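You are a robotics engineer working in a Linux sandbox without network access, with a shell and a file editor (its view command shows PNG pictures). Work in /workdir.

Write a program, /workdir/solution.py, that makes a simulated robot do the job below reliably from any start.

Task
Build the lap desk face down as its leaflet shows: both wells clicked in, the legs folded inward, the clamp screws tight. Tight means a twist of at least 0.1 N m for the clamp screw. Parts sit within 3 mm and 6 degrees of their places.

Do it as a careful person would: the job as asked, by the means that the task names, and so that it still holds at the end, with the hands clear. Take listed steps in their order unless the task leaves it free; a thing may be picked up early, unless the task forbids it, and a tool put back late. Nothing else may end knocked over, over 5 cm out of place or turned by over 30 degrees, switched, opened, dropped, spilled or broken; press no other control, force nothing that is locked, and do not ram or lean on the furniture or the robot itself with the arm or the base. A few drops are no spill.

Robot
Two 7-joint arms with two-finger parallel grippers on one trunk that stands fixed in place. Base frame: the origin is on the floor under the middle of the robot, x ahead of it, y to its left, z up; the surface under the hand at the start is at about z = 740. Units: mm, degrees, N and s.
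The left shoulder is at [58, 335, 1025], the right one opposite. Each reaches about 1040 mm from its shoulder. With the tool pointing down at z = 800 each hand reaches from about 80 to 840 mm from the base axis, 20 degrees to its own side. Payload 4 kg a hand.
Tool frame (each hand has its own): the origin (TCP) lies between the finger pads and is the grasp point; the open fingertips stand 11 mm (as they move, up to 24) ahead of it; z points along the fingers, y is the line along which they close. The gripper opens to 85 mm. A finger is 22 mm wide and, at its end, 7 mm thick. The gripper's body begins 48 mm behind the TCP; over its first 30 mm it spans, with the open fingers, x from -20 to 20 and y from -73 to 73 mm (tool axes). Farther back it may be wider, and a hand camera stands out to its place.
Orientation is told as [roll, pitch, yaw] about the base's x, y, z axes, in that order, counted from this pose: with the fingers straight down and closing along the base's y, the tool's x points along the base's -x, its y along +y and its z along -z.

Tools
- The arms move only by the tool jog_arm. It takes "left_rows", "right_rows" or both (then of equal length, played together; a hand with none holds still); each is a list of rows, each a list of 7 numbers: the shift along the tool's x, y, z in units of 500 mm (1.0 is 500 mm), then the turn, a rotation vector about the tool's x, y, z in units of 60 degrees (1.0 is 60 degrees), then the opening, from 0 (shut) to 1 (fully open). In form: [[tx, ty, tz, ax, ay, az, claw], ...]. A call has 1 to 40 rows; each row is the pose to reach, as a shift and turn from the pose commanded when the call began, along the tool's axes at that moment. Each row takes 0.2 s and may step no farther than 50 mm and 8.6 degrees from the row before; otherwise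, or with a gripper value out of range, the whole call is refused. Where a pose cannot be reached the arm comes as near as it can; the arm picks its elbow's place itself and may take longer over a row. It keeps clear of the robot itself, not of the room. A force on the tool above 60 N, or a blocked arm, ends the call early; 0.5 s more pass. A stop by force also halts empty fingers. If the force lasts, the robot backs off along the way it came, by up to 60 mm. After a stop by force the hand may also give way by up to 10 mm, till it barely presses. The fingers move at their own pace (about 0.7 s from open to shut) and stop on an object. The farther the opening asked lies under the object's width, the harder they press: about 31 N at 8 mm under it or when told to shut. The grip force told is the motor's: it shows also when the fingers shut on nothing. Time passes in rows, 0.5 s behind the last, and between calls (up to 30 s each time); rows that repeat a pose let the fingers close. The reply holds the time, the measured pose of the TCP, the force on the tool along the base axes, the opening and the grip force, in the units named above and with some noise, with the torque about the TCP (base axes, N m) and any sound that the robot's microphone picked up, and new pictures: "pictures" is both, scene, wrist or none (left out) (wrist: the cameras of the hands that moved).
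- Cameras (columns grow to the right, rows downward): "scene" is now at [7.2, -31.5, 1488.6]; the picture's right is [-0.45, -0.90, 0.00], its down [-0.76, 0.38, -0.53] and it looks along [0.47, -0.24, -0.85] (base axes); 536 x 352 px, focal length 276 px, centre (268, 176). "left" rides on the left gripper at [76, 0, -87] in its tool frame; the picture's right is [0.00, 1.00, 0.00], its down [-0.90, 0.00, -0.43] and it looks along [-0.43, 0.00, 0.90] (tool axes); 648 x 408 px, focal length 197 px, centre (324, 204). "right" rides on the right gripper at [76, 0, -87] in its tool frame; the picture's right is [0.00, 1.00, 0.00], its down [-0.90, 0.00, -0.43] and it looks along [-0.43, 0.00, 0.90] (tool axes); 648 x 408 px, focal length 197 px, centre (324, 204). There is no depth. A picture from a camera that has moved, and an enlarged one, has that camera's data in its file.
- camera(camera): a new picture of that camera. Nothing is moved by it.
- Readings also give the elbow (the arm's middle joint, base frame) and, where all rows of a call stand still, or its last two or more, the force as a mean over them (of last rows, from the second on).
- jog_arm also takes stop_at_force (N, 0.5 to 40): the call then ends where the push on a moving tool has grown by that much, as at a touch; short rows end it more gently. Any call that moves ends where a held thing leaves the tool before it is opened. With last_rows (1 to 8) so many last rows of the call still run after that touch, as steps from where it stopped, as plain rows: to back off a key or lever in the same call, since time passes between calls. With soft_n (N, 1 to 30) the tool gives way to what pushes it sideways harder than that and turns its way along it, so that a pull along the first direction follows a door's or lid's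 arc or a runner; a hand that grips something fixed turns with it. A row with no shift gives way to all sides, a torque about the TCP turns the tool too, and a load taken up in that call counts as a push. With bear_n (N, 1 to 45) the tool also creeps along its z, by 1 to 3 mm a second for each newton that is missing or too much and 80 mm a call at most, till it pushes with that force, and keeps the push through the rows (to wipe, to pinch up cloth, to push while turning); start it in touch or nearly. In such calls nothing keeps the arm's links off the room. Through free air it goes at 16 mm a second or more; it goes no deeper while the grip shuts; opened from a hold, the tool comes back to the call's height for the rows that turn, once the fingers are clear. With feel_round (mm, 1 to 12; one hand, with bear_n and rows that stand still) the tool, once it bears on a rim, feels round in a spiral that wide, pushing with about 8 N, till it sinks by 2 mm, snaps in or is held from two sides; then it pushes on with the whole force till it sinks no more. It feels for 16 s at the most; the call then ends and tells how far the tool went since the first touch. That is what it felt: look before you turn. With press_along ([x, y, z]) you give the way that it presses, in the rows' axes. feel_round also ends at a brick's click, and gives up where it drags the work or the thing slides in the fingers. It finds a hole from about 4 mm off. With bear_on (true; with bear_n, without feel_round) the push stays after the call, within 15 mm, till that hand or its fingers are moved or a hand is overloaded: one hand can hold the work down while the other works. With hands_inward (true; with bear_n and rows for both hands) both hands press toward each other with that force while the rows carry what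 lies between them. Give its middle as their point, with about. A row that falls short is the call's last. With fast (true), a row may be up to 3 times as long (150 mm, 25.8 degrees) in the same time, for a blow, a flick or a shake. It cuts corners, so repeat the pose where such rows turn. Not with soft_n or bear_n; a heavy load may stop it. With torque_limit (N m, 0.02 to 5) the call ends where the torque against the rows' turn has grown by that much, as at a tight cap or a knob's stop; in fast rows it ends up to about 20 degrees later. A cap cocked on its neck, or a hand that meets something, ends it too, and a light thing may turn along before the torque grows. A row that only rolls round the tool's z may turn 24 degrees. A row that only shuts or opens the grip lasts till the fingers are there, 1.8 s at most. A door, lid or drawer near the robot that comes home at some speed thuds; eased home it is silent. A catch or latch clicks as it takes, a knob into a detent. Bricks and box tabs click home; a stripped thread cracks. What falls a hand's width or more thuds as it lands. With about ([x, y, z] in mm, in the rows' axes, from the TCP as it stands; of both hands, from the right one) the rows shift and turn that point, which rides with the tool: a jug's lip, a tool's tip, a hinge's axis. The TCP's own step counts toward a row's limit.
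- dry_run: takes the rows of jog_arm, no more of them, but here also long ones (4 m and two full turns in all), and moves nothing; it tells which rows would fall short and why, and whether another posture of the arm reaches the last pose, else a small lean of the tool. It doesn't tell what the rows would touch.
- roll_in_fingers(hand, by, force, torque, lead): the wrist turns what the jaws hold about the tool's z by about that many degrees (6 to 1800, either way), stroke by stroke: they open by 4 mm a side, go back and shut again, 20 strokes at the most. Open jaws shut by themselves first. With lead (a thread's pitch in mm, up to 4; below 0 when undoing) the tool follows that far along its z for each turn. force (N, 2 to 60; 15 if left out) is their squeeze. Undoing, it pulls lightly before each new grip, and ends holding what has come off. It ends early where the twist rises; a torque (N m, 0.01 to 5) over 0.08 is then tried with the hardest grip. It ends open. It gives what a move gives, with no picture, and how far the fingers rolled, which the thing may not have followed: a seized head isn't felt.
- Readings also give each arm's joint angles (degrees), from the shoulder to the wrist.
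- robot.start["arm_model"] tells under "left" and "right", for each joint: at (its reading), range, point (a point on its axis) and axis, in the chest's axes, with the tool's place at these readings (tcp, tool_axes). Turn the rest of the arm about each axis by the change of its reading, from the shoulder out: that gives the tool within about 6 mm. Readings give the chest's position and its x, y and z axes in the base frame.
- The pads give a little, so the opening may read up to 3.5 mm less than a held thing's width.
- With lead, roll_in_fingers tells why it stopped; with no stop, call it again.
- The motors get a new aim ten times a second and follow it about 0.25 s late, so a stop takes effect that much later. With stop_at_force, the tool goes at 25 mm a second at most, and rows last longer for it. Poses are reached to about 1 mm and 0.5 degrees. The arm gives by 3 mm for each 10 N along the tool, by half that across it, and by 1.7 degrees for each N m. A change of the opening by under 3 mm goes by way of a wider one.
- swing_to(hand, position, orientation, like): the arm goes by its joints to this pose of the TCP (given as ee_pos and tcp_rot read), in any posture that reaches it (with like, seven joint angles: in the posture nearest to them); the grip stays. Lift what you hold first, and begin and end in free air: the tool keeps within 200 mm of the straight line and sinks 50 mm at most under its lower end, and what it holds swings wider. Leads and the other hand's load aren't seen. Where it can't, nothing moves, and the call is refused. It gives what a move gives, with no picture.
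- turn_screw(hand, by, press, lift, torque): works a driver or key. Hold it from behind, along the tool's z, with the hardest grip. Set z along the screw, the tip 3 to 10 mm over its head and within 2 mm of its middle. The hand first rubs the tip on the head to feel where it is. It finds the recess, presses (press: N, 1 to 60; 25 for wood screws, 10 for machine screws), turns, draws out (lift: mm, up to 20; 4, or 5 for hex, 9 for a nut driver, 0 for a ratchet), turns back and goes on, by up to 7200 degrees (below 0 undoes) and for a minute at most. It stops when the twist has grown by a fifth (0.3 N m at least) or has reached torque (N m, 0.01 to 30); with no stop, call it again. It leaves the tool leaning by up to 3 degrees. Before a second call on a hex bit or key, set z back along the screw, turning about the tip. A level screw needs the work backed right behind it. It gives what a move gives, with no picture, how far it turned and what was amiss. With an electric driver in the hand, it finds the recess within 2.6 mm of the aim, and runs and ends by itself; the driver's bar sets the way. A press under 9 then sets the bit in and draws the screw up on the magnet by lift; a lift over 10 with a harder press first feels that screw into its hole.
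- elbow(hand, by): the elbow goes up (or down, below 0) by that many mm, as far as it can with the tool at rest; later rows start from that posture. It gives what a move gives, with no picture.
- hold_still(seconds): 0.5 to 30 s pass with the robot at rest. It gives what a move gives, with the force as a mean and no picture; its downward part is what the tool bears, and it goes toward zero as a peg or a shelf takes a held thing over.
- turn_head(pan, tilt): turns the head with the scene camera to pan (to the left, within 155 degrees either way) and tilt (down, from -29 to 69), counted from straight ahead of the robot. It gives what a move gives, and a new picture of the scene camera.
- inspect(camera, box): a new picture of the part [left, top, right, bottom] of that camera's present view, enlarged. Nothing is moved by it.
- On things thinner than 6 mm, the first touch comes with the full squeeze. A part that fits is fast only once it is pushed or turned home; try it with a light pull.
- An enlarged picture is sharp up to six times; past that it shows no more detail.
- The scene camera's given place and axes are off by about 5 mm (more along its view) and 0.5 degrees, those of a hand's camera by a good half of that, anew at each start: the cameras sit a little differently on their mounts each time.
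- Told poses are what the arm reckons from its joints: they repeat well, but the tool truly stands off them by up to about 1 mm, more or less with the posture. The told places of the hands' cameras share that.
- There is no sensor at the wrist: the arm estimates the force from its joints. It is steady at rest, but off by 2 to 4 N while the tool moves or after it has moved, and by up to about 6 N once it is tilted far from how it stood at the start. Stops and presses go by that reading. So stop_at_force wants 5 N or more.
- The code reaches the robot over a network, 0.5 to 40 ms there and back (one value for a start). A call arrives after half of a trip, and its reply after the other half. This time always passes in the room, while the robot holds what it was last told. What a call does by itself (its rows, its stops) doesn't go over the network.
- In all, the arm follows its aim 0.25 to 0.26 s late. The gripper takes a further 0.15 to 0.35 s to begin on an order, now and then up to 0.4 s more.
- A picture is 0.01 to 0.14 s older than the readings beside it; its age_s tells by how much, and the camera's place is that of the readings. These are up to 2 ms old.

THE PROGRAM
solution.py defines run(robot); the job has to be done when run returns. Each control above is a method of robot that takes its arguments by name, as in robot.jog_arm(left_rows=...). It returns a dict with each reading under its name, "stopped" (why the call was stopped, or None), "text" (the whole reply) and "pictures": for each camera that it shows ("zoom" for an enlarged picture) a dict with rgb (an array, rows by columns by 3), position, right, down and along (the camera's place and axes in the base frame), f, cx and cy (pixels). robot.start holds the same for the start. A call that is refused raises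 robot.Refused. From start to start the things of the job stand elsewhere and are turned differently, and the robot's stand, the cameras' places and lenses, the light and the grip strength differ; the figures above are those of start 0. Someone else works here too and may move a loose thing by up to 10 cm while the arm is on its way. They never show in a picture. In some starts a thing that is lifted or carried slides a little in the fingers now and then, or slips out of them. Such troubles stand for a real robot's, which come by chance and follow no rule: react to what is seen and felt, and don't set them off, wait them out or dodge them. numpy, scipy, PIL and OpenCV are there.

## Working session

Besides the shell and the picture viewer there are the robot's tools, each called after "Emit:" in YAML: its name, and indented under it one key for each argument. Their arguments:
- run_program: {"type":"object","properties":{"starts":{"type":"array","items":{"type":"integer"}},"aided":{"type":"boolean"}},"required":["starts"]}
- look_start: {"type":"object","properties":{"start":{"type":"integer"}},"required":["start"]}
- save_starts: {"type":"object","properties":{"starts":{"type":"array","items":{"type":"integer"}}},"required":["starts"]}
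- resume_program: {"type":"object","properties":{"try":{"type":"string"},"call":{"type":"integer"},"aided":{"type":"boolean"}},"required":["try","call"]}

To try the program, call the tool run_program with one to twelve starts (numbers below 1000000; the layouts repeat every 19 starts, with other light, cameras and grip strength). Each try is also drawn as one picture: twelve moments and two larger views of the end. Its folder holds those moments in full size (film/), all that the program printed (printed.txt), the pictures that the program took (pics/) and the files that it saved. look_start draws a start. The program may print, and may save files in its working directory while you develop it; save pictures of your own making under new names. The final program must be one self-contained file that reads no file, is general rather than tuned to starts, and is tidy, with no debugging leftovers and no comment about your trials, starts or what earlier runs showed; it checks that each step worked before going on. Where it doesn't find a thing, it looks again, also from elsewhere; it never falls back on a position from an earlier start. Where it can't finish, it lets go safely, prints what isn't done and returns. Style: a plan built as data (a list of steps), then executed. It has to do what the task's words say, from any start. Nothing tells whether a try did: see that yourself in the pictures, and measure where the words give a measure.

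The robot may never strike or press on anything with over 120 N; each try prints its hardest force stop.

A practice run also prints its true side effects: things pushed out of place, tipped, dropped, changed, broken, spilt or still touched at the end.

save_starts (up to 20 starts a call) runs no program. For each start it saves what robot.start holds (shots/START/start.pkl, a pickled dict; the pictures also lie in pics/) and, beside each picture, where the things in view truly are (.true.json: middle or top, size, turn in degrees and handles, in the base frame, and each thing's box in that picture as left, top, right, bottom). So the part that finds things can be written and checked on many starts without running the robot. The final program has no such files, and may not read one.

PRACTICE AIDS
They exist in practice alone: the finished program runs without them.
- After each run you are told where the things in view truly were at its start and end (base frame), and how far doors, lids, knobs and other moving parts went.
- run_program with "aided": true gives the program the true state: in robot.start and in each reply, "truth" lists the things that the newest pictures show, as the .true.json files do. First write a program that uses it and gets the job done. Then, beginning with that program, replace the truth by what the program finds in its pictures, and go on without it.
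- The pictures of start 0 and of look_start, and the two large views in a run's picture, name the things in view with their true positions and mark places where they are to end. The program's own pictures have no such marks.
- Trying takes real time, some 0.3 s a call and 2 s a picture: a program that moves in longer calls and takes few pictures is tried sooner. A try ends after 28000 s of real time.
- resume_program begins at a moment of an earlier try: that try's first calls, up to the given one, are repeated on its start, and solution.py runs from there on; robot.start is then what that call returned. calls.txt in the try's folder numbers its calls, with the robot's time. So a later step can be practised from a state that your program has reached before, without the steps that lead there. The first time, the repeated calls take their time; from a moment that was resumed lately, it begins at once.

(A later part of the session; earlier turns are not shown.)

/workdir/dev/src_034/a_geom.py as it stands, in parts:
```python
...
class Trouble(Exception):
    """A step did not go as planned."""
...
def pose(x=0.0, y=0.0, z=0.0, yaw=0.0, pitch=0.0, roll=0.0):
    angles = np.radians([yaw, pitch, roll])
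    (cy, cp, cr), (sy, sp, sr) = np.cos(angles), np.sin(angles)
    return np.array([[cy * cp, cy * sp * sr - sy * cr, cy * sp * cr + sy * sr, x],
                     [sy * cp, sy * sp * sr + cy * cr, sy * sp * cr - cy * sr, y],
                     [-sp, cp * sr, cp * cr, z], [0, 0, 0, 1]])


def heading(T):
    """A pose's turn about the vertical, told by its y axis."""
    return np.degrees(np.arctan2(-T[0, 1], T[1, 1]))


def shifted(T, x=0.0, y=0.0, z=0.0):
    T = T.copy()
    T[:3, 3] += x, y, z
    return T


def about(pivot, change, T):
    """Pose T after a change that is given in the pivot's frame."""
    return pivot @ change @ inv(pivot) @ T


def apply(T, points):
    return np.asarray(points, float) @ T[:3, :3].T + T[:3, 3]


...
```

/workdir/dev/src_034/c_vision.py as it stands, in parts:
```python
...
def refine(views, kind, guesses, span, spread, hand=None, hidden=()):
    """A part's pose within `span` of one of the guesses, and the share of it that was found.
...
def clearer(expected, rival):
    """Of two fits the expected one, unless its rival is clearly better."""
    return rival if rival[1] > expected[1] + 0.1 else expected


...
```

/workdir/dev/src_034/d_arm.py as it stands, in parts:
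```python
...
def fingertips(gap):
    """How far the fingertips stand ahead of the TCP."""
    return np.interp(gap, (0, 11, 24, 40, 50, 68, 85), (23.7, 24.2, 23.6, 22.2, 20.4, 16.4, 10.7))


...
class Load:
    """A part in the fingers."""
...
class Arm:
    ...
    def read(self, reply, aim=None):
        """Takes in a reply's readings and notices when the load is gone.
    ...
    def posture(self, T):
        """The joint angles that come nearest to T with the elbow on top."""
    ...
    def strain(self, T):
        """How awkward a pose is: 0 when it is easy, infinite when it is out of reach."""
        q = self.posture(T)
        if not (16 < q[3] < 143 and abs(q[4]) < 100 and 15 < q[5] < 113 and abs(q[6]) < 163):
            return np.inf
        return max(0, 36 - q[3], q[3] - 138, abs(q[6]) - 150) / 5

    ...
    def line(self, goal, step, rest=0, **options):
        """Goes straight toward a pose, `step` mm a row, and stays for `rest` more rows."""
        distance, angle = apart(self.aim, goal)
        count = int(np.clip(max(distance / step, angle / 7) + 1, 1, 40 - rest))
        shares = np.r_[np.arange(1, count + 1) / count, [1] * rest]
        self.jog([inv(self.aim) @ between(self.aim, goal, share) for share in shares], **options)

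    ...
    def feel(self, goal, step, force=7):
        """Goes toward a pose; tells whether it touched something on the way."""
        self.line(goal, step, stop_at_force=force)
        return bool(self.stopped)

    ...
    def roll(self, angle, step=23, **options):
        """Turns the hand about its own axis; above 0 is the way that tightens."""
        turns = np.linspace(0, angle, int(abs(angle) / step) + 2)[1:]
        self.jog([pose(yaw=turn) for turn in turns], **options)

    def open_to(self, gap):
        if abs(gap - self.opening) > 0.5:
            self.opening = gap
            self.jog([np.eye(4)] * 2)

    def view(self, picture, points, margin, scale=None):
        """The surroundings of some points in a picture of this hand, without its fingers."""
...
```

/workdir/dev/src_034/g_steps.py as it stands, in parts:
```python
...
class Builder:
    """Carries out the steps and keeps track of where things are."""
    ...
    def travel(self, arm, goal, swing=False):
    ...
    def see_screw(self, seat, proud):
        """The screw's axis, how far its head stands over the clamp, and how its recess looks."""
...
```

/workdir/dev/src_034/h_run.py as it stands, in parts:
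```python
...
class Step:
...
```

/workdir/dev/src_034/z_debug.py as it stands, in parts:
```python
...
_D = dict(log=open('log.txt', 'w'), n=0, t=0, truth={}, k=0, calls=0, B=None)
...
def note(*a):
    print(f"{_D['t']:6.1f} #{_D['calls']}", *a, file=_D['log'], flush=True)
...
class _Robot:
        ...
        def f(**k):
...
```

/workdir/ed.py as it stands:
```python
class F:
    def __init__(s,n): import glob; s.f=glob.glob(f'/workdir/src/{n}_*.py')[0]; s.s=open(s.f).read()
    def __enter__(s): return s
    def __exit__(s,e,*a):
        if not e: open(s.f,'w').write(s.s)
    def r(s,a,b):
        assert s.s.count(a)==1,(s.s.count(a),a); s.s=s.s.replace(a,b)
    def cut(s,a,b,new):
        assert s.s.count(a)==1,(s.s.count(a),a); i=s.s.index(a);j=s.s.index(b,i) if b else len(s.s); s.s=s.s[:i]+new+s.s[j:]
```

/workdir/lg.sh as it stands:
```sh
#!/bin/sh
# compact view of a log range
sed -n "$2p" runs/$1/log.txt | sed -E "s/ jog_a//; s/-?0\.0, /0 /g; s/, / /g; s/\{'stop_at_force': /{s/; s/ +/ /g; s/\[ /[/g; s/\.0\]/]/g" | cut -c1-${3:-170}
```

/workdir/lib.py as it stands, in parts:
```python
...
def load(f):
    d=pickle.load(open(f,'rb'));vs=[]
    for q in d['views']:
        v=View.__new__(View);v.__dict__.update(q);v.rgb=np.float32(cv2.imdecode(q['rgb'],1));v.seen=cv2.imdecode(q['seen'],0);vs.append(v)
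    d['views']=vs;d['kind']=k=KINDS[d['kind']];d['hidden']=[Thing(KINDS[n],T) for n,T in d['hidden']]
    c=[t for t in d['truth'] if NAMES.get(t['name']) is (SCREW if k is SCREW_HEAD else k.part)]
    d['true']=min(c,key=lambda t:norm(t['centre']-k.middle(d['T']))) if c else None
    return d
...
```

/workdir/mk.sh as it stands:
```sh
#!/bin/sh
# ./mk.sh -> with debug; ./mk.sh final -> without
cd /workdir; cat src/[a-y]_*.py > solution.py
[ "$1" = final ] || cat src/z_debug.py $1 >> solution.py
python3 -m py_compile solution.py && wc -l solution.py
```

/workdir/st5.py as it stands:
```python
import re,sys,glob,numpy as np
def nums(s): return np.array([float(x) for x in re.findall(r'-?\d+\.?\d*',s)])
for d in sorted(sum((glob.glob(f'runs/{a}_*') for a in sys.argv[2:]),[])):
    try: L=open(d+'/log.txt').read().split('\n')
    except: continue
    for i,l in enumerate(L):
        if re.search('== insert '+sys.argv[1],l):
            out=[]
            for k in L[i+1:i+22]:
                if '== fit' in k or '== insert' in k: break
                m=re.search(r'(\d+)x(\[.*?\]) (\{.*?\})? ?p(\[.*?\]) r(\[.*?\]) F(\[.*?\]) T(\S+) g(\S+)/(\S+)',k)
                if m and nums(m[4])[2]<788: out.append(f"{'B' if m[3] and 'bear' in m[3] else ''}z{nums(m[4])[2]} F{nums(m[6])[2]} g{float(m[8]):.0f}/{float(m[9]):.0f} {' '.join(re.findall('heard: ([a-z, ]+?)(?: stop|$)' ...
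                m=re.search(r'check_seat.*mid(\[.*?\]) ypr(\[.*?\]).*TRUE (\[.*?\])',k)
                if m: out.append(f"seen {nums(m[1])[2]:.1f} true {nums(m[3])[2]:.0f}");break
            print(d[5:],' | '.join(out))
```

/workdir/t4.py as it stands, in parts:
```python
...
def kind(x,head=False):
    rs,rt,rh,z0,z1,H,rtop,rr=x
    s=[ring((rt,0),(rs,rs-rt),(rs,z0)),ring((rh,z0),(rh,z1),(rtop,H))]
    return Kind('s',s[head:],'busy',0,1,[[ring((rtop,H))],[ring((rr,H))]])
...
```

```bash
cd /workdir && cat > e9.py <<'EOF'
from ed import F
with F('g') as f:
    f.cut("""        T, score = refine([view], kind, [before], 1.5,""","""        if score < kind.least:
            return False
        droop""","""        sunk = [about(pads, pose(z=z), before) for z in (0, -1, 1, 2, 3, 4, 6, 8, 10)]
        T, score = refine([view], kind, sunk, 0.5, (0.15, 0.5, 1, 1, 0, 0), arm.T)
        if score < 0.9:
            sags = [pose(z=z) for z in (0, 3, 7, 11)]
            if kind is LEG:
                sags = [pose(roll=droop * np.sign(arm.load.T[1, 3])) for droop in range(0, 16, 3)]
            guesses = [about(pads, pose(pitch=pitch) @ sag, before)
                       for pitch in (0, -4, 4, -9, 9, -15, 15, -23, 23) for sag in sags]
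            spread = 3, 0.5, 3, 1, 8, 2 * (kind is LEG)
            T, score = clearer((T, score), refine([view], kind, guesses, span, spread, arm.T))
""")
EOF
python3 e9.py; python3 t14.py 032 033 034 | sed -E 's/ +/ /g; s/\[ /[/g' | grep -v "^032_7/02"
```

```text
032_11/024 leg [0.54, 0.61] [5.1, 9.0] prior [-0.3 -0.2 -6.4] final [-0.8 0.2 -1. ] t 4
032_11/057 screw [0.58, 0.81] [0.5, 1.8] prior [0.2 0.2 1.2] final [-0.9 0.2 1.1] t 2
032_12/011 crayon [0.92] [0.3] prior [-1.9 0.1 1. ] final [-1.7 0. 0.7] t 1
032_13/005 pen we [1.0] [7.4] prior [-0.5 0.4 -9.2] final [-0.3 0.5 1. ] t 0
032_13/008 pen we [0.26, 0.94] [2.1, 9.1] prior [7. -2.2 -6.1] final [-0.1 -0.5 0.9] t 18
032_13/030 leg [0.8, 0.7] [7.4, 13.4] prior [-0.3 0.2 -4. ] final [-0.3 0.4 4.4] t 3
032_16/142 screw [0.78, 0.9] [0.4, 1.0] prior [0.2 0.2 -0.1] final [2.9 -0.1 -3.3] t 1
032_17/023 leg [0.73, 0.87] [4.9, 1.2] prior [-0.7 -0.2 0.1] final [-0.4 -0.2 1.1] t 0
032_18/011 crayon [0.99] [2.9] prior [-0.1 0.1 -3.2] final [-0.1 0.1 0.6] t 0
032_18/017 leg [0.62, 0.83] [8.5, 8.7] prior [0.2 0.7 -3.9] final [-0.5 0.6 -3. ] t 3
032_3/023 leg [0.76, 0.89] [4.5, 0.8] prior [0.8 0.2 0. ] final [0.7 0.4 0.7] t 0
032_7/017 leg [0.38, 0.87] [0.1, 30.7] prior [30.8 -0.2 0.5] final [0.1 -0.1 1.6] t 0
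033_2/079 clamp [0.43, 0.55] [0.8, 1.8] prior [-2.7 0.4 6.9] final [-2.6 0.7 6.9] t 20
033_2/104 screw [0.57, 0.8] [0.4, 1.2] prior [-0.2 0.3 0.3] final [-0.6 0.3 -0.3] t 3
033_5/027 crayon [0.87, 1.0] [7.0, 9.7] prior [-10. 0.8 0.7] final [-0.3 0.4 -2.2] t 180
033_5/069 screw [0.65, 0.79] [0.3, 1.3] prior [0.8 0.2 -0.4] final [-0.7 0.3 0.5] t 1
033_6/028 leg [0.51, 0.95] [3.8, 16.3] prior [0.4 -0.5 -9.7] final [0.6 -1.1 -6.6] t 7
033_6/034 leg [0.77, 0.87] [7.1, 7.1] prior [0.4 0.6 -3.7] final [-0.2 1.5 0.4] t 3
033_7/056 clamp [0.46, 0.86] [0.4, 1.2] prior [-0.3 -0. 1.7] final [-0.1 0.1 0.7] t 175
033_7/063 screw [0.56, 0.73] [0.3, 0.6] prior [-0. -0.6 -0. ] final [-0.5 -0.7 0.6] t 2
033_8/036 leg [0.68, 0.77] [0.6, 3.7] prior [-1.4 -0.4 11.3] final [-1.5 -0.4 10.9] t 8
034_39/032 clamp [0.84, 0.83] [1.8, 1.8] prior [-0.2 0.3 -2.4] final [-0.6 0.7 0.7] t 0
034_41/018 leg [0.87, 0.91] [9.6, 9.5] prior [-0.3 0.5 -5.7] final [-0.3 0.3 5. ] t 4
034_42/023 leg [0.71, 0.86] [9.2, 5.1] prior [-1.2 0.3 -3.1] final [-1. 0.4 -0.7] t 2
034_43/024 leg [0.69, 0.92] [5.0, 2.0] prior [0.3 -0.6 0.1] final [-0.6 -0.7 0.9] t 0
034_44/017 leg [0.63, 0.94] [2.3, 2.3] prior [1.8 -0.5 0.3] final [-0. -0.5 1.7] t 0
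034_45/025 leg [0.66, 0.91] [4.5, 0.9] prior [-0.9 0.1 0.1] final [-0.3 0.2 0.8] t 0
034_45/094 screw [0.65, 0.8] [0.7, 0.8] prior [-0.8 -0.1 1. ] final [0.2 -0.1 -0.8] t 4
034_46/113 screw [0.6, 0.75] [0.1, 1.2] prior [0.4 -0.4 0.6] final [-1.7 -0.5 2.7] t 1
034_46/116 screw [0.45, 0.6] [0.3, 1.6] prior [-1.8 -1.1 2.5] final [-1.4 -1.2 2.8] t 9
034_46/123 screw [0.7, 0.8] [0.1, 0.2] prior [-0.5 0.1 0.3] final [-0.4 0. 0.2] t 0
034_47/066 screw [0.74, 0.86] [0.3, 1.0] prior [-0.1 -0. -0. ] final [-0.7 0.1 -0.1] t 1
034_49/023 leg [0.68, 0.81] [4.4, 5.0] prior [-0.3 0.3 0.1] final [0.5 0.4 2.3] t 0
034_49/036 clamp [0.6, 0.78] [0.2, 1.2] prior [-0.4 -0. 0.8] final [3.8 -0.2 -4.6] t 0
leg 51 prior [-0. 0. 0.]±[0.6 0.3 0.5] e [-0. 0.1 0.9]±[0.5 0.4 0.9] shift [0.8 5. 5.3] [0.9 5.6 9.1]
crayon well 28 prior [-0.3 -0.1 0.5]±[0.6 0.5 0.6] e [-0.4 -0.1 0.6]±[0.5 0.5 0.4] shift [0.3 1.4 2.1] [0.4 1.4 2.1]
pen well 31 prior [0.1 0.1 0.7]±[0.5 0.4 0.3] e [-0.1 0.1 0.8]±[0.5 0.4 0.3] shift [0.2 0.5 1. ] [0.2 0.5 1. ]
clamp 109 prior [-0. 0. 0.4]±[0.5 0.4 0.6] e [-0.1 -0. 0.6]±[0.6 0.5 0.7] shift [0.3 0.8 2.4] [0.4 1.2 2.2]
screw 96 prior [0. 0. 0.1]±[0.4 0.4 0.4] e [-0. 0. 0.1]±[0.6 0.5 0.6] shift [0.2 0.5 0.8] [0.3 1.2 2.9]
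```

```bash
cd /workdir && cat > st7.py <<'EOF'
import re,sys,glob,numpy as np,collections
np.set_printoptions(precision=2,suppress=True,linewidth=220)
def nums(s): return np.array([float(x) for x in re.findall(r'-?\d+\.?\d*',s)])
S=collections.defaultdict(list)
for d in sorted(sum((glob.glob(f'runs/{a}_*') for a in sys.argv[1:]),[])):
    for l in open(d+'/log.txt'):
        m=re.search(r'SEE (\d+) check_seat (.*) s(\S+) mid\[(.*?)\] ypr\[(.*?)\] d\[(.*?)\]',l)
        if m and float(m[3])>.5: S[m[2]].append(nums(m[6]))
for k,v in S.items(): v=np.array(v);print(k,len(v),v.mean(0),v.std(0),np.sort(np.linalg.norm(v,axis=1))[-6::2])
EOF
python3 st7.py 032 034; for f in $(grep -l bear_n runs/034*/log.txt | grep -v start46); do r=$(echo $f | cut -d/ -f2); for n in $(grep -n bear_n $f | cut -d: -f1); do echo "- $r"; ./lg.sh $r $((n-1)),$((n)) 125; done; done
```

```text
pen well 34 [ 0.05 -0.49 -0.41] [0.09 0.29 0.13] [0.78 0.8  0.83]
crayon well 34 [ 0.06  0.04 -0.06] [0.12 0.09 0.17] [0.39 0.41 0.42]
leg 66 [ 0.21  0.   -0.26] [0.52 0.35 0.2 ] [1.1  1.24 1.45]
clamp 132 [-0.    0.01  0.59] [0.37 0.35 0.41] [1.51 1.54 1.81]
screw head 125 [ 0.08 -0.06  0.17] [0.21 0.12 0.06] [0.48 0.53 0.67]
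- 034_start41
 109.6 #57 r 12x[-0.5 -0.1 17.0 0 0 0 0] {s7} p[395.0 33.1 784.1] r[0.4 1.5 -5] F[-1.1 -0.6 1.1] T-0.11 g22.1/31.5 q3,7=-1.1,
 111.8 #58 r 8x[0 0 0 0 0 0 0] {'bear_n': 25} p[394.7 33.1 782.6] r[0.3 1.2 -5.1] F[-6.5 -6.1 24.8] T-0.01 g22.1/30.7 q3,7=-1
- 034_start43
 296.4 #162 r 11x[0.3 0 16.0 0 0 0 0] {s7} p[302.9 -183.7 792.3] r[0 -1.2 89.8] F[0 0.8 0.7] T0.08 g20.1/31.5 q3,7=0.7,-115.1
 298.5 #163 r 8x[0 0 0 0 0 0 0] {'bear_n': 10} p[303.1 -183.4 792] r[0 -1.0 89.7] F[-1.1 0.4 8.8] T0.1 g20.1/31.7 q3,7=1.1,-1
- 034_start43
 298.5 #163 r 8x[0 0 0 0 0 0 0] {'bear_n': 10} p[303.1 -183.4 792] r[0 -1.0 89.7] F[-1.1 0.4 8.8] T0.1 g20.1/31.7 q3,7=1.1,-1
 315.2 #164 r 8x[0 0 0 0 0 0 0] {'feel_round': 2 'bear_n': 10} p[303.5 -184.0 791.7] r[-0.2 -1.3 89] F[3.8 -0.2 7.8] T0.18 g2
- 034_start43
 351.2 #189 r 11x[-6.5 0 14.6 0 0 0 0] {s7} p[407.9 -178.1 791.3] r[0 24.0 89.4] F[-0.4 -0.3 1.6] T0.07 g20.1/32.1 q3,7=3.2,-
 353.3 #190 r 8x[0 0 0 0 0 0 0] {'bear_n': 10} p[408.0 -178.1 791.2] r[0.1 24.1 89.4] F[-1.4 0.5 10.6] T0.01 g20.1/30.9 q3,7=
- 034_start49
 269.5 #155 r 11x[0.3 0 16.0 0 0 0 0] {s7} p[347.9 4.6 791.3] r[0.1 -0.9 92.7] F[-0.9 -1.2 -0.2] T0.06 g19.9/20.5 q3,7=0.8,-1
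 271.6 #156 r 8x[0 0 0 0 0 0 0] {'bear_n': 10} p[348.3 5.1 791.2] r[0 -1.0 92.8] F[-2.7 -4.0 9.3] T0.06 g19.9/20.7 q3,7=0.8,-
```

```bash
cd /workdir && cat > e10.py <<'EOF'
from ed import F
with F('d') as f:
    f.r("""    def __init__(self, robot, name):
        self.robot, self.name, self.side = robot, name, 1 if name == "left" else -1
""","""    def __init__(self, robot, name, sounds):
        self.robot, self.name, self.side = robot, name, 1 if name == "left" else -1
""")
    f.r("self.load, self.calibrated, self.clicked = None, False, False","self.load, self.calibrated, self.sounds = None, False, sounds")
    f.r("""        self.clicked |= "snap" in reply.get("text", "")
""","""        self.sounds += [(sound, self.T) for sound in ("snap", "pop") if sound in reply["text"]]
""")
    f.r("""        self.read(reply, None if "bear_n" in options else self.aim @ offsets[-1])
""","""        self.read(reply, self.aim @ offsets[-1])
""")
    f.r("""    def roll(self, angle, step=23, **options):""","""    def roll(self, angle, step=23):""")
    f.r("""self.jog([pose(yaw=turn) for turn in turns], **options)""","""self.jog([pose(yaw=turn) for turn in turns])""")
with F('g') as f:
    f.r("""    push: float         # the force that takes it home
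""","")
    f.r("""        self.arms = [Arm(robot, "right"), Arm(robot, "left")]
""","""        self.sounds = []    # of the wells' catches, each with the pose of the hand at the time
        self.arms = [Arm(robot, name, self.sounds) for name in ("right", "left")]
""")
    f.r("""DETOUR = 29         # the cost of setting a part down and taking it anew
""","""DETOUR = 29         # the cost of setting a part down and taking it anew
SEARCH = (0, 0), (1.5, 0), (-1.5, 0), (0, 1.2), (0, -1.2), (3, 0), (-3, 0)
""")
    f.cut("""        sunk = [about(pads""","""        if score < kind.least:
            return False
        droop""","""        sags, sway = [pose(z=z) for z in (0, 1.5, 3, 5, 7, 9, 11)], 0
        if kind is LEG:
            sags, sway = [pose(roll=k * np.sign(arm.load.T[1, 3])) for k in range(0, 14, 2)], 2
        guesses = [about(pads, sag, before) for sag in sags]
        T, score = refine([view], kind, guesses, 0.7, (0.2, 0.5, 1, 1, 0, sway), arm.T)
        if score < 0.9:
            guesses = [about(pads, pose(pitch=pitch), guess) for guess in guesses[::2]
                       for pitch in (0, -4, 4, -9, 9, -15, 15, -23, 23)]
            rival = refine([view], kind, guesses, span, (3, 0.5, 3, 1, 8, sway), arm.T)
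            other, score = clearer((T, score), rival)
            shift = view.px(apply(other, kind.points)) - view.px(apply(T, kind.points))
            if norm(shift, axis=1).max() > 2 * view.scale:      # depth alone is not to be trusted
                T = other
""")
    f.r("""        arm.load, arm.clicked = Load(thing.kind, inv(arm.T) @ thing.T, grasp.width, thing.T), False
""","""        arm.load = Load(thing.kind, inv(arm.T) @ thing.T, grasp.width, thing.T)
""")
    f.cut("""        if not arm.feel(shifted(home, z=seat.depth + 4), 4):""","""    def check_seat""","""        for x, y in SEARCH:
            aim = shifted(home, *apply(pose(yaw=heading(home)), (x, y, 0)))
            if not arm.feel(shifted(aim, z=seat.depth + 4), 4):
                arm.feel(shifted(aim, z=-5), 1.5)
            if arm.T[2, 3] < home[2, 3] + 3.5:
                return True
            arm.line(shifted(arm.aim, z=10), 5)
        return False

    def clicked(self, seat):
        \"\"\"Whether the last sound from a well's half of the board was that of its catch taking.\"\"\"
        sounds = [sound for sound, T in self.sounds
                  if (inv(self.board) @ T)[0, 3] * seat.T[0, 3] > 0]
        return sounds[-1:] == ["snap"]

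    def press(self, seat):
        \"\"\"Presses on a well that has not clicked or has popped again; tells whether it holds.\"\"\"
        for force in (10, 25):
            if not self.clicked(seat):
                hand = self.stand_over(seat, seat.T[2, 3] + seat.kind.height, 0)
                self.arm.feel(shifted(hand, z=-12), 1.5, force)
                self.arm.line(shifted(self.arm.aim, z=25), 5)
        return self.clicked(seat)

    def secure(self, seat):
        if not self.press(seat):
            raise Trouble(f"the {seat.name} does not click")

""")
    f.r("""        home = in_place and (seat.pressed or arm.clicked or not seat.clicks)
""","""        home = in_place and (not seat.clicks or self.press(seat))
""")
    f.r("""    # looking

""","""    def stand_over(self, seat, level, gap):
        \"\"\"Brings a hand upright over a seat; gives the pose with its fingertips at a level.\"\"\"
        spot = self.board @ pose(*seat.T[:2, 3], level + fingertips(gap))
        options = [(arm.strain(T) + (arm is not self.arm) + abs(arm.posture(T)[6] + 60) / 200,
                    arm, T) for arm in self.arms
                   for T in (spot @ pose(yaw=yaw) @ DOWN for yaw in (90, -90))
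                   if arm.strain(T) < np.inf and arm.posture(T)[6] < 45]
        if not options:
            raise Trouble(f"{seat.name} is out of reach")
        _, arm, hand = min(options, key=first)
        self.use(arm)
        arm.open_to(gap)
        self.travel(arm, shifted(hand, z=25), swing=True)
        return hand

    # looking

""")
    f.cut("""        start = self.board @ pose(*seat.T[:2, 3], CLAMP_TOP + fingertips(19))""","""        axis, proud, _ = self.see_screw(seat, THREAD)""","""        hand, arm = self.stand_over(seat, CLAMP_TOP, 19), self.arm
""")
with F('h') as f:
    f.r("pose(77.4, 0, 3.2), 9, 25, True)","pose(77.7, 0, 2.9), 9, clicks=True)")
    f.r("pose(-78, 0, 2.8), 9, 25, True)","pose(-78, 0, 2.8), 9, clicks=True)")
    f.r("yaw=90 + 90 * end), 18, 10)","yaw=90 + 90 * end), 18)")
    f.r("52 * side, 22), 8, 10)","52 * side, 22.5), 8)")
    f.r("52 * side, 20.8), 10, 8)","52 * side, 20.8), 10)")
    f.r("""    return steps
""","""    return steps + [Step(f"check {seat.name}", Builder.secure, seat) for seat in wells]
""")
EOF
python3 e10.py; python3 - <<'EOF'
import pickle
s=pickle.load(open('/workdir/shots/0/start.pkl','rb'));print(list(s.keys()));print('pop' in s['text'],'snap' in s['text'])
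EOF
python3 t14.py 032 033 034 | sed -E 's/ +/ /g; s/\[ /[/g' | grep -v "^032_7/02"
```

```text
['stopped', 'text', 't', 'left_ee_pos', 'left_tcp_rot', 'left_wrist_force', 'left_torque', 'left_finger_gap', 'left_finger_force', 'left_joint angles', 'left_elbow', 'right_ee_pos', 'right_tcp_rot', 'right_wrist_force', 'right_torque', 'right_finger_gap', 'right_finger_force', 'right_joint angles', 'right_elbow', 'chest position', 'chest axes', 'head pan, tilt', 'pictures', 'arm_model']
False False
032_11/024 leg [0.64, 0.63] [11.6, 20.7] prior [-0.3 -0.2 -6.4] final [-1. -0.2 -7. ] t 4
032_11/057 screw [0.58, 0.81] [0.5, 1.8] prior [0.2 0.2 1.2] final [-0.3 0.2 1. ] t 2
032_13/005 pen we [0.99] [7.4] prior [-0.5 0.4 -9.2] final [-0.4 0.5 1.2] t 0
032_13/008 pen we [0.08, 0.94] [1.4, 9.1] prior [7. -2.2 -6.1] final [-0.1 -0.5 0.9] t 18
032_13/030 leg [0.83, 0.84] [7.5, 7.5] prior [-0.3 0.2 -4. ] final [-0.3 0.5 -1.9] t 3
032_14/059 screw [0.71, 0.82] [0.1, 0.3] prior [0.1 0.5 0.1] final [0.1 0.5 0.1] t 0
032_16/142 screw [0.79, 0.9] [0.4, 1.0] prior [0.2 0.2 -0.1] final [2.9 -0.1 -3.3] t 1
032_18/011 crayon [0.84, 0.97] [2.9, 2.9] prior [-0.1 0.1 -3.2] final [-0.5 0.1 1. ] t 0
032_18/017 leg [0.71, 0.72] [10.4, 10.2] prior [0.2 0.7 -3.9] final [-0.6 0.7 -3.4] t 3
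032_18/023 leg [0.75, 0.86] [3.3, 0.8] prior [0.8 0.2 0.6] final [0.8 0.2 0.9] t 0
032_7/017 leg [0.4, 0.87] [0.9, 30.7] prior [30.8 -0.2 0.5] final [0.1 -0.1 1.6] t 0
033_2/079 clamp [0.36, 0.55] [0.8, 1.8] prior [-2.7 0.4 6.9] final [-2.6 0.7 6.9] t 20
033_2/104 screw [0.56, 0.8] [0.4, 1.2] prior [-0.2 0.3 0.3] final [-0.5 0.4 0. ] t 3
033_5/027 crayon [0.87, 1.0] [6.9, 9.7] prior [-10. 0.8 0.7] final [-0.3 0.4 -2.2] t 180
033_5/069 screw [0.63, 0.79] [0.3, 1.3] prior [0.8 0.2 -0.4] final [0.5 0.3 -0.4] t 1
033_6/028 leg [0.91] [16.4] prior [0.4 -0.5 -9.7] final [0.5 -0.6 -9.8] t 7
033_6/034 leg [0.85, 0.86] [7.0, 6.7] prior [0.4 0.6 -3.7] final [0.1 0.9 -3.9] t 3
033_7/056 clamp [0.57, 0.86] [0.5, 1.2] prior [-0.3 -0. 1.7] final [-1. 0.2 2.3] t 175
033_7/063 screw [0.55, 0.73] [0.5, 0.6] prior [-0. -0.6 -0. ] final [-0.5 -0.7 1.3] t 2
033_8/036 leg [0.73, 0.62] [2.1, 13.9] prior [-1.4 -0.4 11.3] final [-1.4 -0.4 13.1] t 8
034_39/032 clamp [0.84, 0.83] [1.8, 1.8] prior [-0.2 0.3 -2.4] final [-0.6 0.7 0.7] t 0
034_41/018 leg [0.9] [9.7] prior [-0.3 0.5 -5.7] final [-0.4 0.6 -3.8] t 4
034_42/023 leg [0.77, 0.77] [9.3, 8.6] prior [-1.2 0.3 -3.1] final [-1.1 0.1 -3.4] t 2
034_43/024 leg [0.72, 0.92] [13.2, 2.0] prior [0.3 -0.6 0.1] final [-0.6 -0.7 0.9] t 0
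034_44/017 leg [0.68, 0.94] [2.6, 2.3] prior [1.8 -0.5 0.3] final [-0. -0.5 1.7] t 0
034_45/094 screw [0.65, 0.8] [0.8, 0.8] prior [-0.8 -0.1 1. ] final [-1.6 -0.1 0.9] t 4
034_46/113 screw [0.6, 0.75] [0.1, 1.2] prior [0.4 -0.4 0.6] final [0.4 -0.4 0.8] t 1
034_46/116 screw [0.44, 0.6] [0.3, 1.6] prior [-1.8 -1.1 2.5] final [-2.1 -1.1 2.4] t 9
034_46/123 screw [0.7, 0.8] [0.1, 0.2] prior [-0.5 0.1 0.3] final [-0.4 0. 0.2] t 0
034_47/066 screw [0.74, 0.86] [0.3, 1.0] prior [-0.1 -0. -0. ] final [-0.3 0. -0.1] t 1
034_49/023 leg [0.74, 0.86] [4.6, 1.7] prior [-0.3 0.3 0.1] final [0.6 0.2 0.9] t 0
034_49/036 clamp [0.6, 0.78] [0.2, 1.2] prior [-0.4 -0. 0.8] final [-0.2 -0.2 0.7] t 0
leg 51 prior [-0. 0. 0.]±[0.6 0.3 0.5] e [0. 0.1 0.6]±[0.5 0.3 0.6] shift [0.8 4.8 13.2] [0.9 4.3 12.8]
crayon well 28 prior [-0.3 -0.1 0.5]±[0.6 0.5 0.6] e [-0.3 -0.1 0.6]±[0.5 0.5 0.4] shift [0.3 1.4 2.1] [0.4 1.4 2.1]
pen well 31 prior [0.1 0.1 0.7]±[0.5 0.4 0.3] e [-0.1 0.1 0.9]±[0.5 0.4 0.3] shift [0.2 0.6 1.1] [0.2 0.6 1.1]
clamp 109 prior [-0. 0. 0.4]±[0.5 0.4 0.6] e [-0.2 -0. 0.6]±[0.5 0.4 0.5] shift [0.3 0.8 2.4] [0.4 1.2 2.2]
screw 96 prior [0. 0. 0.1]±[0.4 0.4 0.4] e [0. 0. 0.1]±[0.5 0.5 0.6] shift [0.2 0.5 0.8] [0.3 1.2 2.9]
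```

```bash
cd /workdir && cat > e11.py <<'EOF'
from ed import F
with F('c') as f:
    f.r("""    def cover(self, solids""","""    def across(self, points, others):
        \"\"\"How far points lie from their counterparts at the most, across the line of sight.\"\"\"
        rays = points - self.eye
        return (norm(np.cross(rays, others - points), axis=1) / norm(rays, axis=1)).max()

    def cover(self, solids""")
with F('g') as f:
    f.cut("""        sags, sway = [pose(z=z)""","""        if score < kind.least:
            return False
        droop""","""        sags, play = [pose(z=z) for z in (0, 1.5, 3, 5, 7, 9, 11)], 0
        if kind is LEG:
            sags, play = [pose(roll=k * np.sign(arm.load.T[1, 3])) for k in range(0, 14, 2)], 1.5
        guesses = [about(pads, sag, before) for sag in sags]
        T, score = refine([view], kind, guesses, 0.7 + play, (0.2 + play, 0.5, 1, 1, 0, play), pads)
        if score < 0.9:
            guesses = [about(pads, pose(pitch=pitch), guess) for guess in guesses[::2]
                       for pitch in (0, -4, 4, -9, 9, -15, 15, -23, 23)]
            rival = refine([view], kind, guesses, span, (3, 0.5, 3, 1, 8, play), pads)
            other, score = clearer((T, score), rival)
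            if view.across(apply(T, kind.points), apply(other, kind.points)) > 1.8:
                T = other
""")
EOF
python3 e11.py; python3 t14.py 032 033 034 | sed -E 's/ +/ /g; s/\[ /[/g' | grep -E "leg|032_16|±" | grep -v "^032_7/02"; cat dev/inj2.py
```

```text
032_11/024 leg [0.61, 0.63] [21.1, 20.7] prior [-0.3 -0.2 -6.4] final [-2.5 -0.2 -5.1] t 4
032_13/030 leg [0.84, 0.84] [7.5, 7.5] prior [-0.3 0.2 -4. ] final [-0.3 0.5 -2. ] t 3
032_16/142 screw [0.79, 0.9] [0.4, 1.0] prior [0.2 0.2 -0.1] final [0.6 -0.1 -0.4] t 1
032_18/017 leg [0.72, 0.72] [10.4, 10.2] prior [0.2 0.7 -3.9] final [-0.8 0.8 -2.9] t 3
032_18/023 leg [0.75, 0.86] [3.4, 0.8] prior [0.8 0.2 0.6] final [0.8 0.2 0.9] t 0
032_7/017 leg [0.48, 0.86] [2.5, 30.7] prior [30.8 -0.2 0.5] final [0.1 -0.1 1.5] t 0
033_2/038 leg [0.77, 0.89] [3.7, 1.3] prior [0.6 -0.1 -0. ] final [0.1 0.3 1. ] t 0
033_6/028 leg [0.9] [16.3] prior [0.4 -0.5 -9.7] final [0.6 -0.4 -9.7] t 7
033_6/034 leg [0.86, 0.86] [6.6, 6.7] prior [0.4 0.6 -3.7] final [-0.1 0.5 -3.6] t 3
033_8/036 leg [0.73, 0.63] [1.9, 13.9] prior [-1.4 -0.4 11.3] final [-1.5 -0.3 11.5] t 8
034_41/018 leg [0.91] [9.8] prior [-0.3 0.5 -5.7] final [-0.5 0.8 -3.9] t 4
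034_42/023 leg [0.78, 0.77] [9.5, 8.6] prior [-1.2 0.3 -3.1] final [-1. 0.5 -1.2] t 2
leg 51 prior [-0. 0. 0.]±[0.6 0.3 0.5] e [-0. 0.1 0.7]±[0.5 0.3 0.4] shift [0.9 3.7 6.3] [0.9 4.3 12.7]
crayon well 28 prior [-0.3 -0.1 0.5]±[0.6 0.5 0.6] e [-0.3 -0.1 0.6]±[0.5 0.5 0.4] shift [0.3 1.4 2.1] [0.4 1.4 2.1]
pen well 31 prior [0.1 0.1 0.7]±[0.5 0.4 0.3] e [-0.1 0.1 0.9]±[0.5 0.4 0.3] shift [0.2 0.6 1.1] [0.2 0.6 1.1]
clamp 109 prior [-0. 0. 0.4]±[0.5 0.4 0.6] e [-0.2 -0. 0.6]±[0.5 0.4 0.5] shift [0.3 0.8 2.4] [0.4 1.2 2.2]
screw 96 prior [0. 0. 0.1]±[0.4 0.4 0.4] e [0. 0. 0.1]±[0.5 0.5 0.5] shift [0.2 0.5 0.8] [0.3 1.2 2.9]

_insert, _dropped, _rng = Builder.insert, set(), []
def _drop(self, seat):
    arm, load = self.arm, self.arm.load
    if not _rng: _rng.append(np.random.default_rng(int(abs(sum(self.robot.start['left_ee_pos'])) * 10) + SEED))
    cost, goal = best_goal(arm, self.terrain(), load, self.goals(seat, load.kind))
    if seat.name not in _dropped and cost < DETOUR:
        _dropped.add(seat.name); p, share = _rng[0].random(2)
        if p < PROB:
            G = shifted(goal @ inv(load.T), z=HOVER); share = min(1, share * 1.1)
            seat.outlook = arm, shifted(goal @ inv(load.T), z=35)
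            T = between(arm.aim, G, share)
            if arm.strain(T) == np.inf: T[:3, :3] = G[:3, :3]
            self.travel(arm, T)
            note('DROP', seat.name, round(share, 2), apply(inv(self.board), load.kind.middle(arm.T @ load.T)))
            arm.load = None; arm.open_to(load.width + 4); arm.open_to(0); raise Trouble('dropped on purpose')
    return _insert(self, seat)
Builder.insert = _drop
Builder.tighten = lambda *a: None
SEED, PROB = 0, 0.4
```

```bash
cd /workdir && cat > e12.py <<'EOF'
from ed import F
with F('g') as f:
    f.r("""    clicks: bool = False
""","""    push: float = 7     # the force at which it counts as stopped
    clicks: bool = False
""")
    f.r("arm.feel(shifted(aim, z=-5), 1.5)","arm.feel(shifted(aim, z=-5), 1.5, seat.push)")
with F('h') as f:
    f.r("yaw=90 + 90 * end), 18)","yaw=90 + 90 * end), 18, push=11)")
EOF
python3 e12.py; cat > dev/inj3.py <<'EOF'

_insert3, _see3, _done, _rng = Builder.insert, Builder.see_load, set(), []
def _ins(self, seat):
    _D['seat'] = seat; return _insert3(self, seat)
def _off(self):
    r = _see3(self)
    if not _rng: _rng.append(np.random.default_rng(int(abs(sum(self.robot.start['left_ee_pos'])) * 10)))
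    if _D['seat'].name not in _done:
        _done.add(_D['seat'].name); p, x, y = _rng[0].uniform(-1, 1, 3)
        if p > 0.2:
            x = np.sign(x) * (1 + 2.5 * abs(x)); note('OFFSET', _D['seat'].name, round(x, 1), round(y, 1))
            self.arm.load.T = shifted(self.arm.load.T, x, y)
    return r
Builder.insert, Builder.see_load = _ins, _off
Builder.tighten = lambda *a: None
EOF
./mk.sh dev/inj3.py
```

```text
1510 solution.py
```

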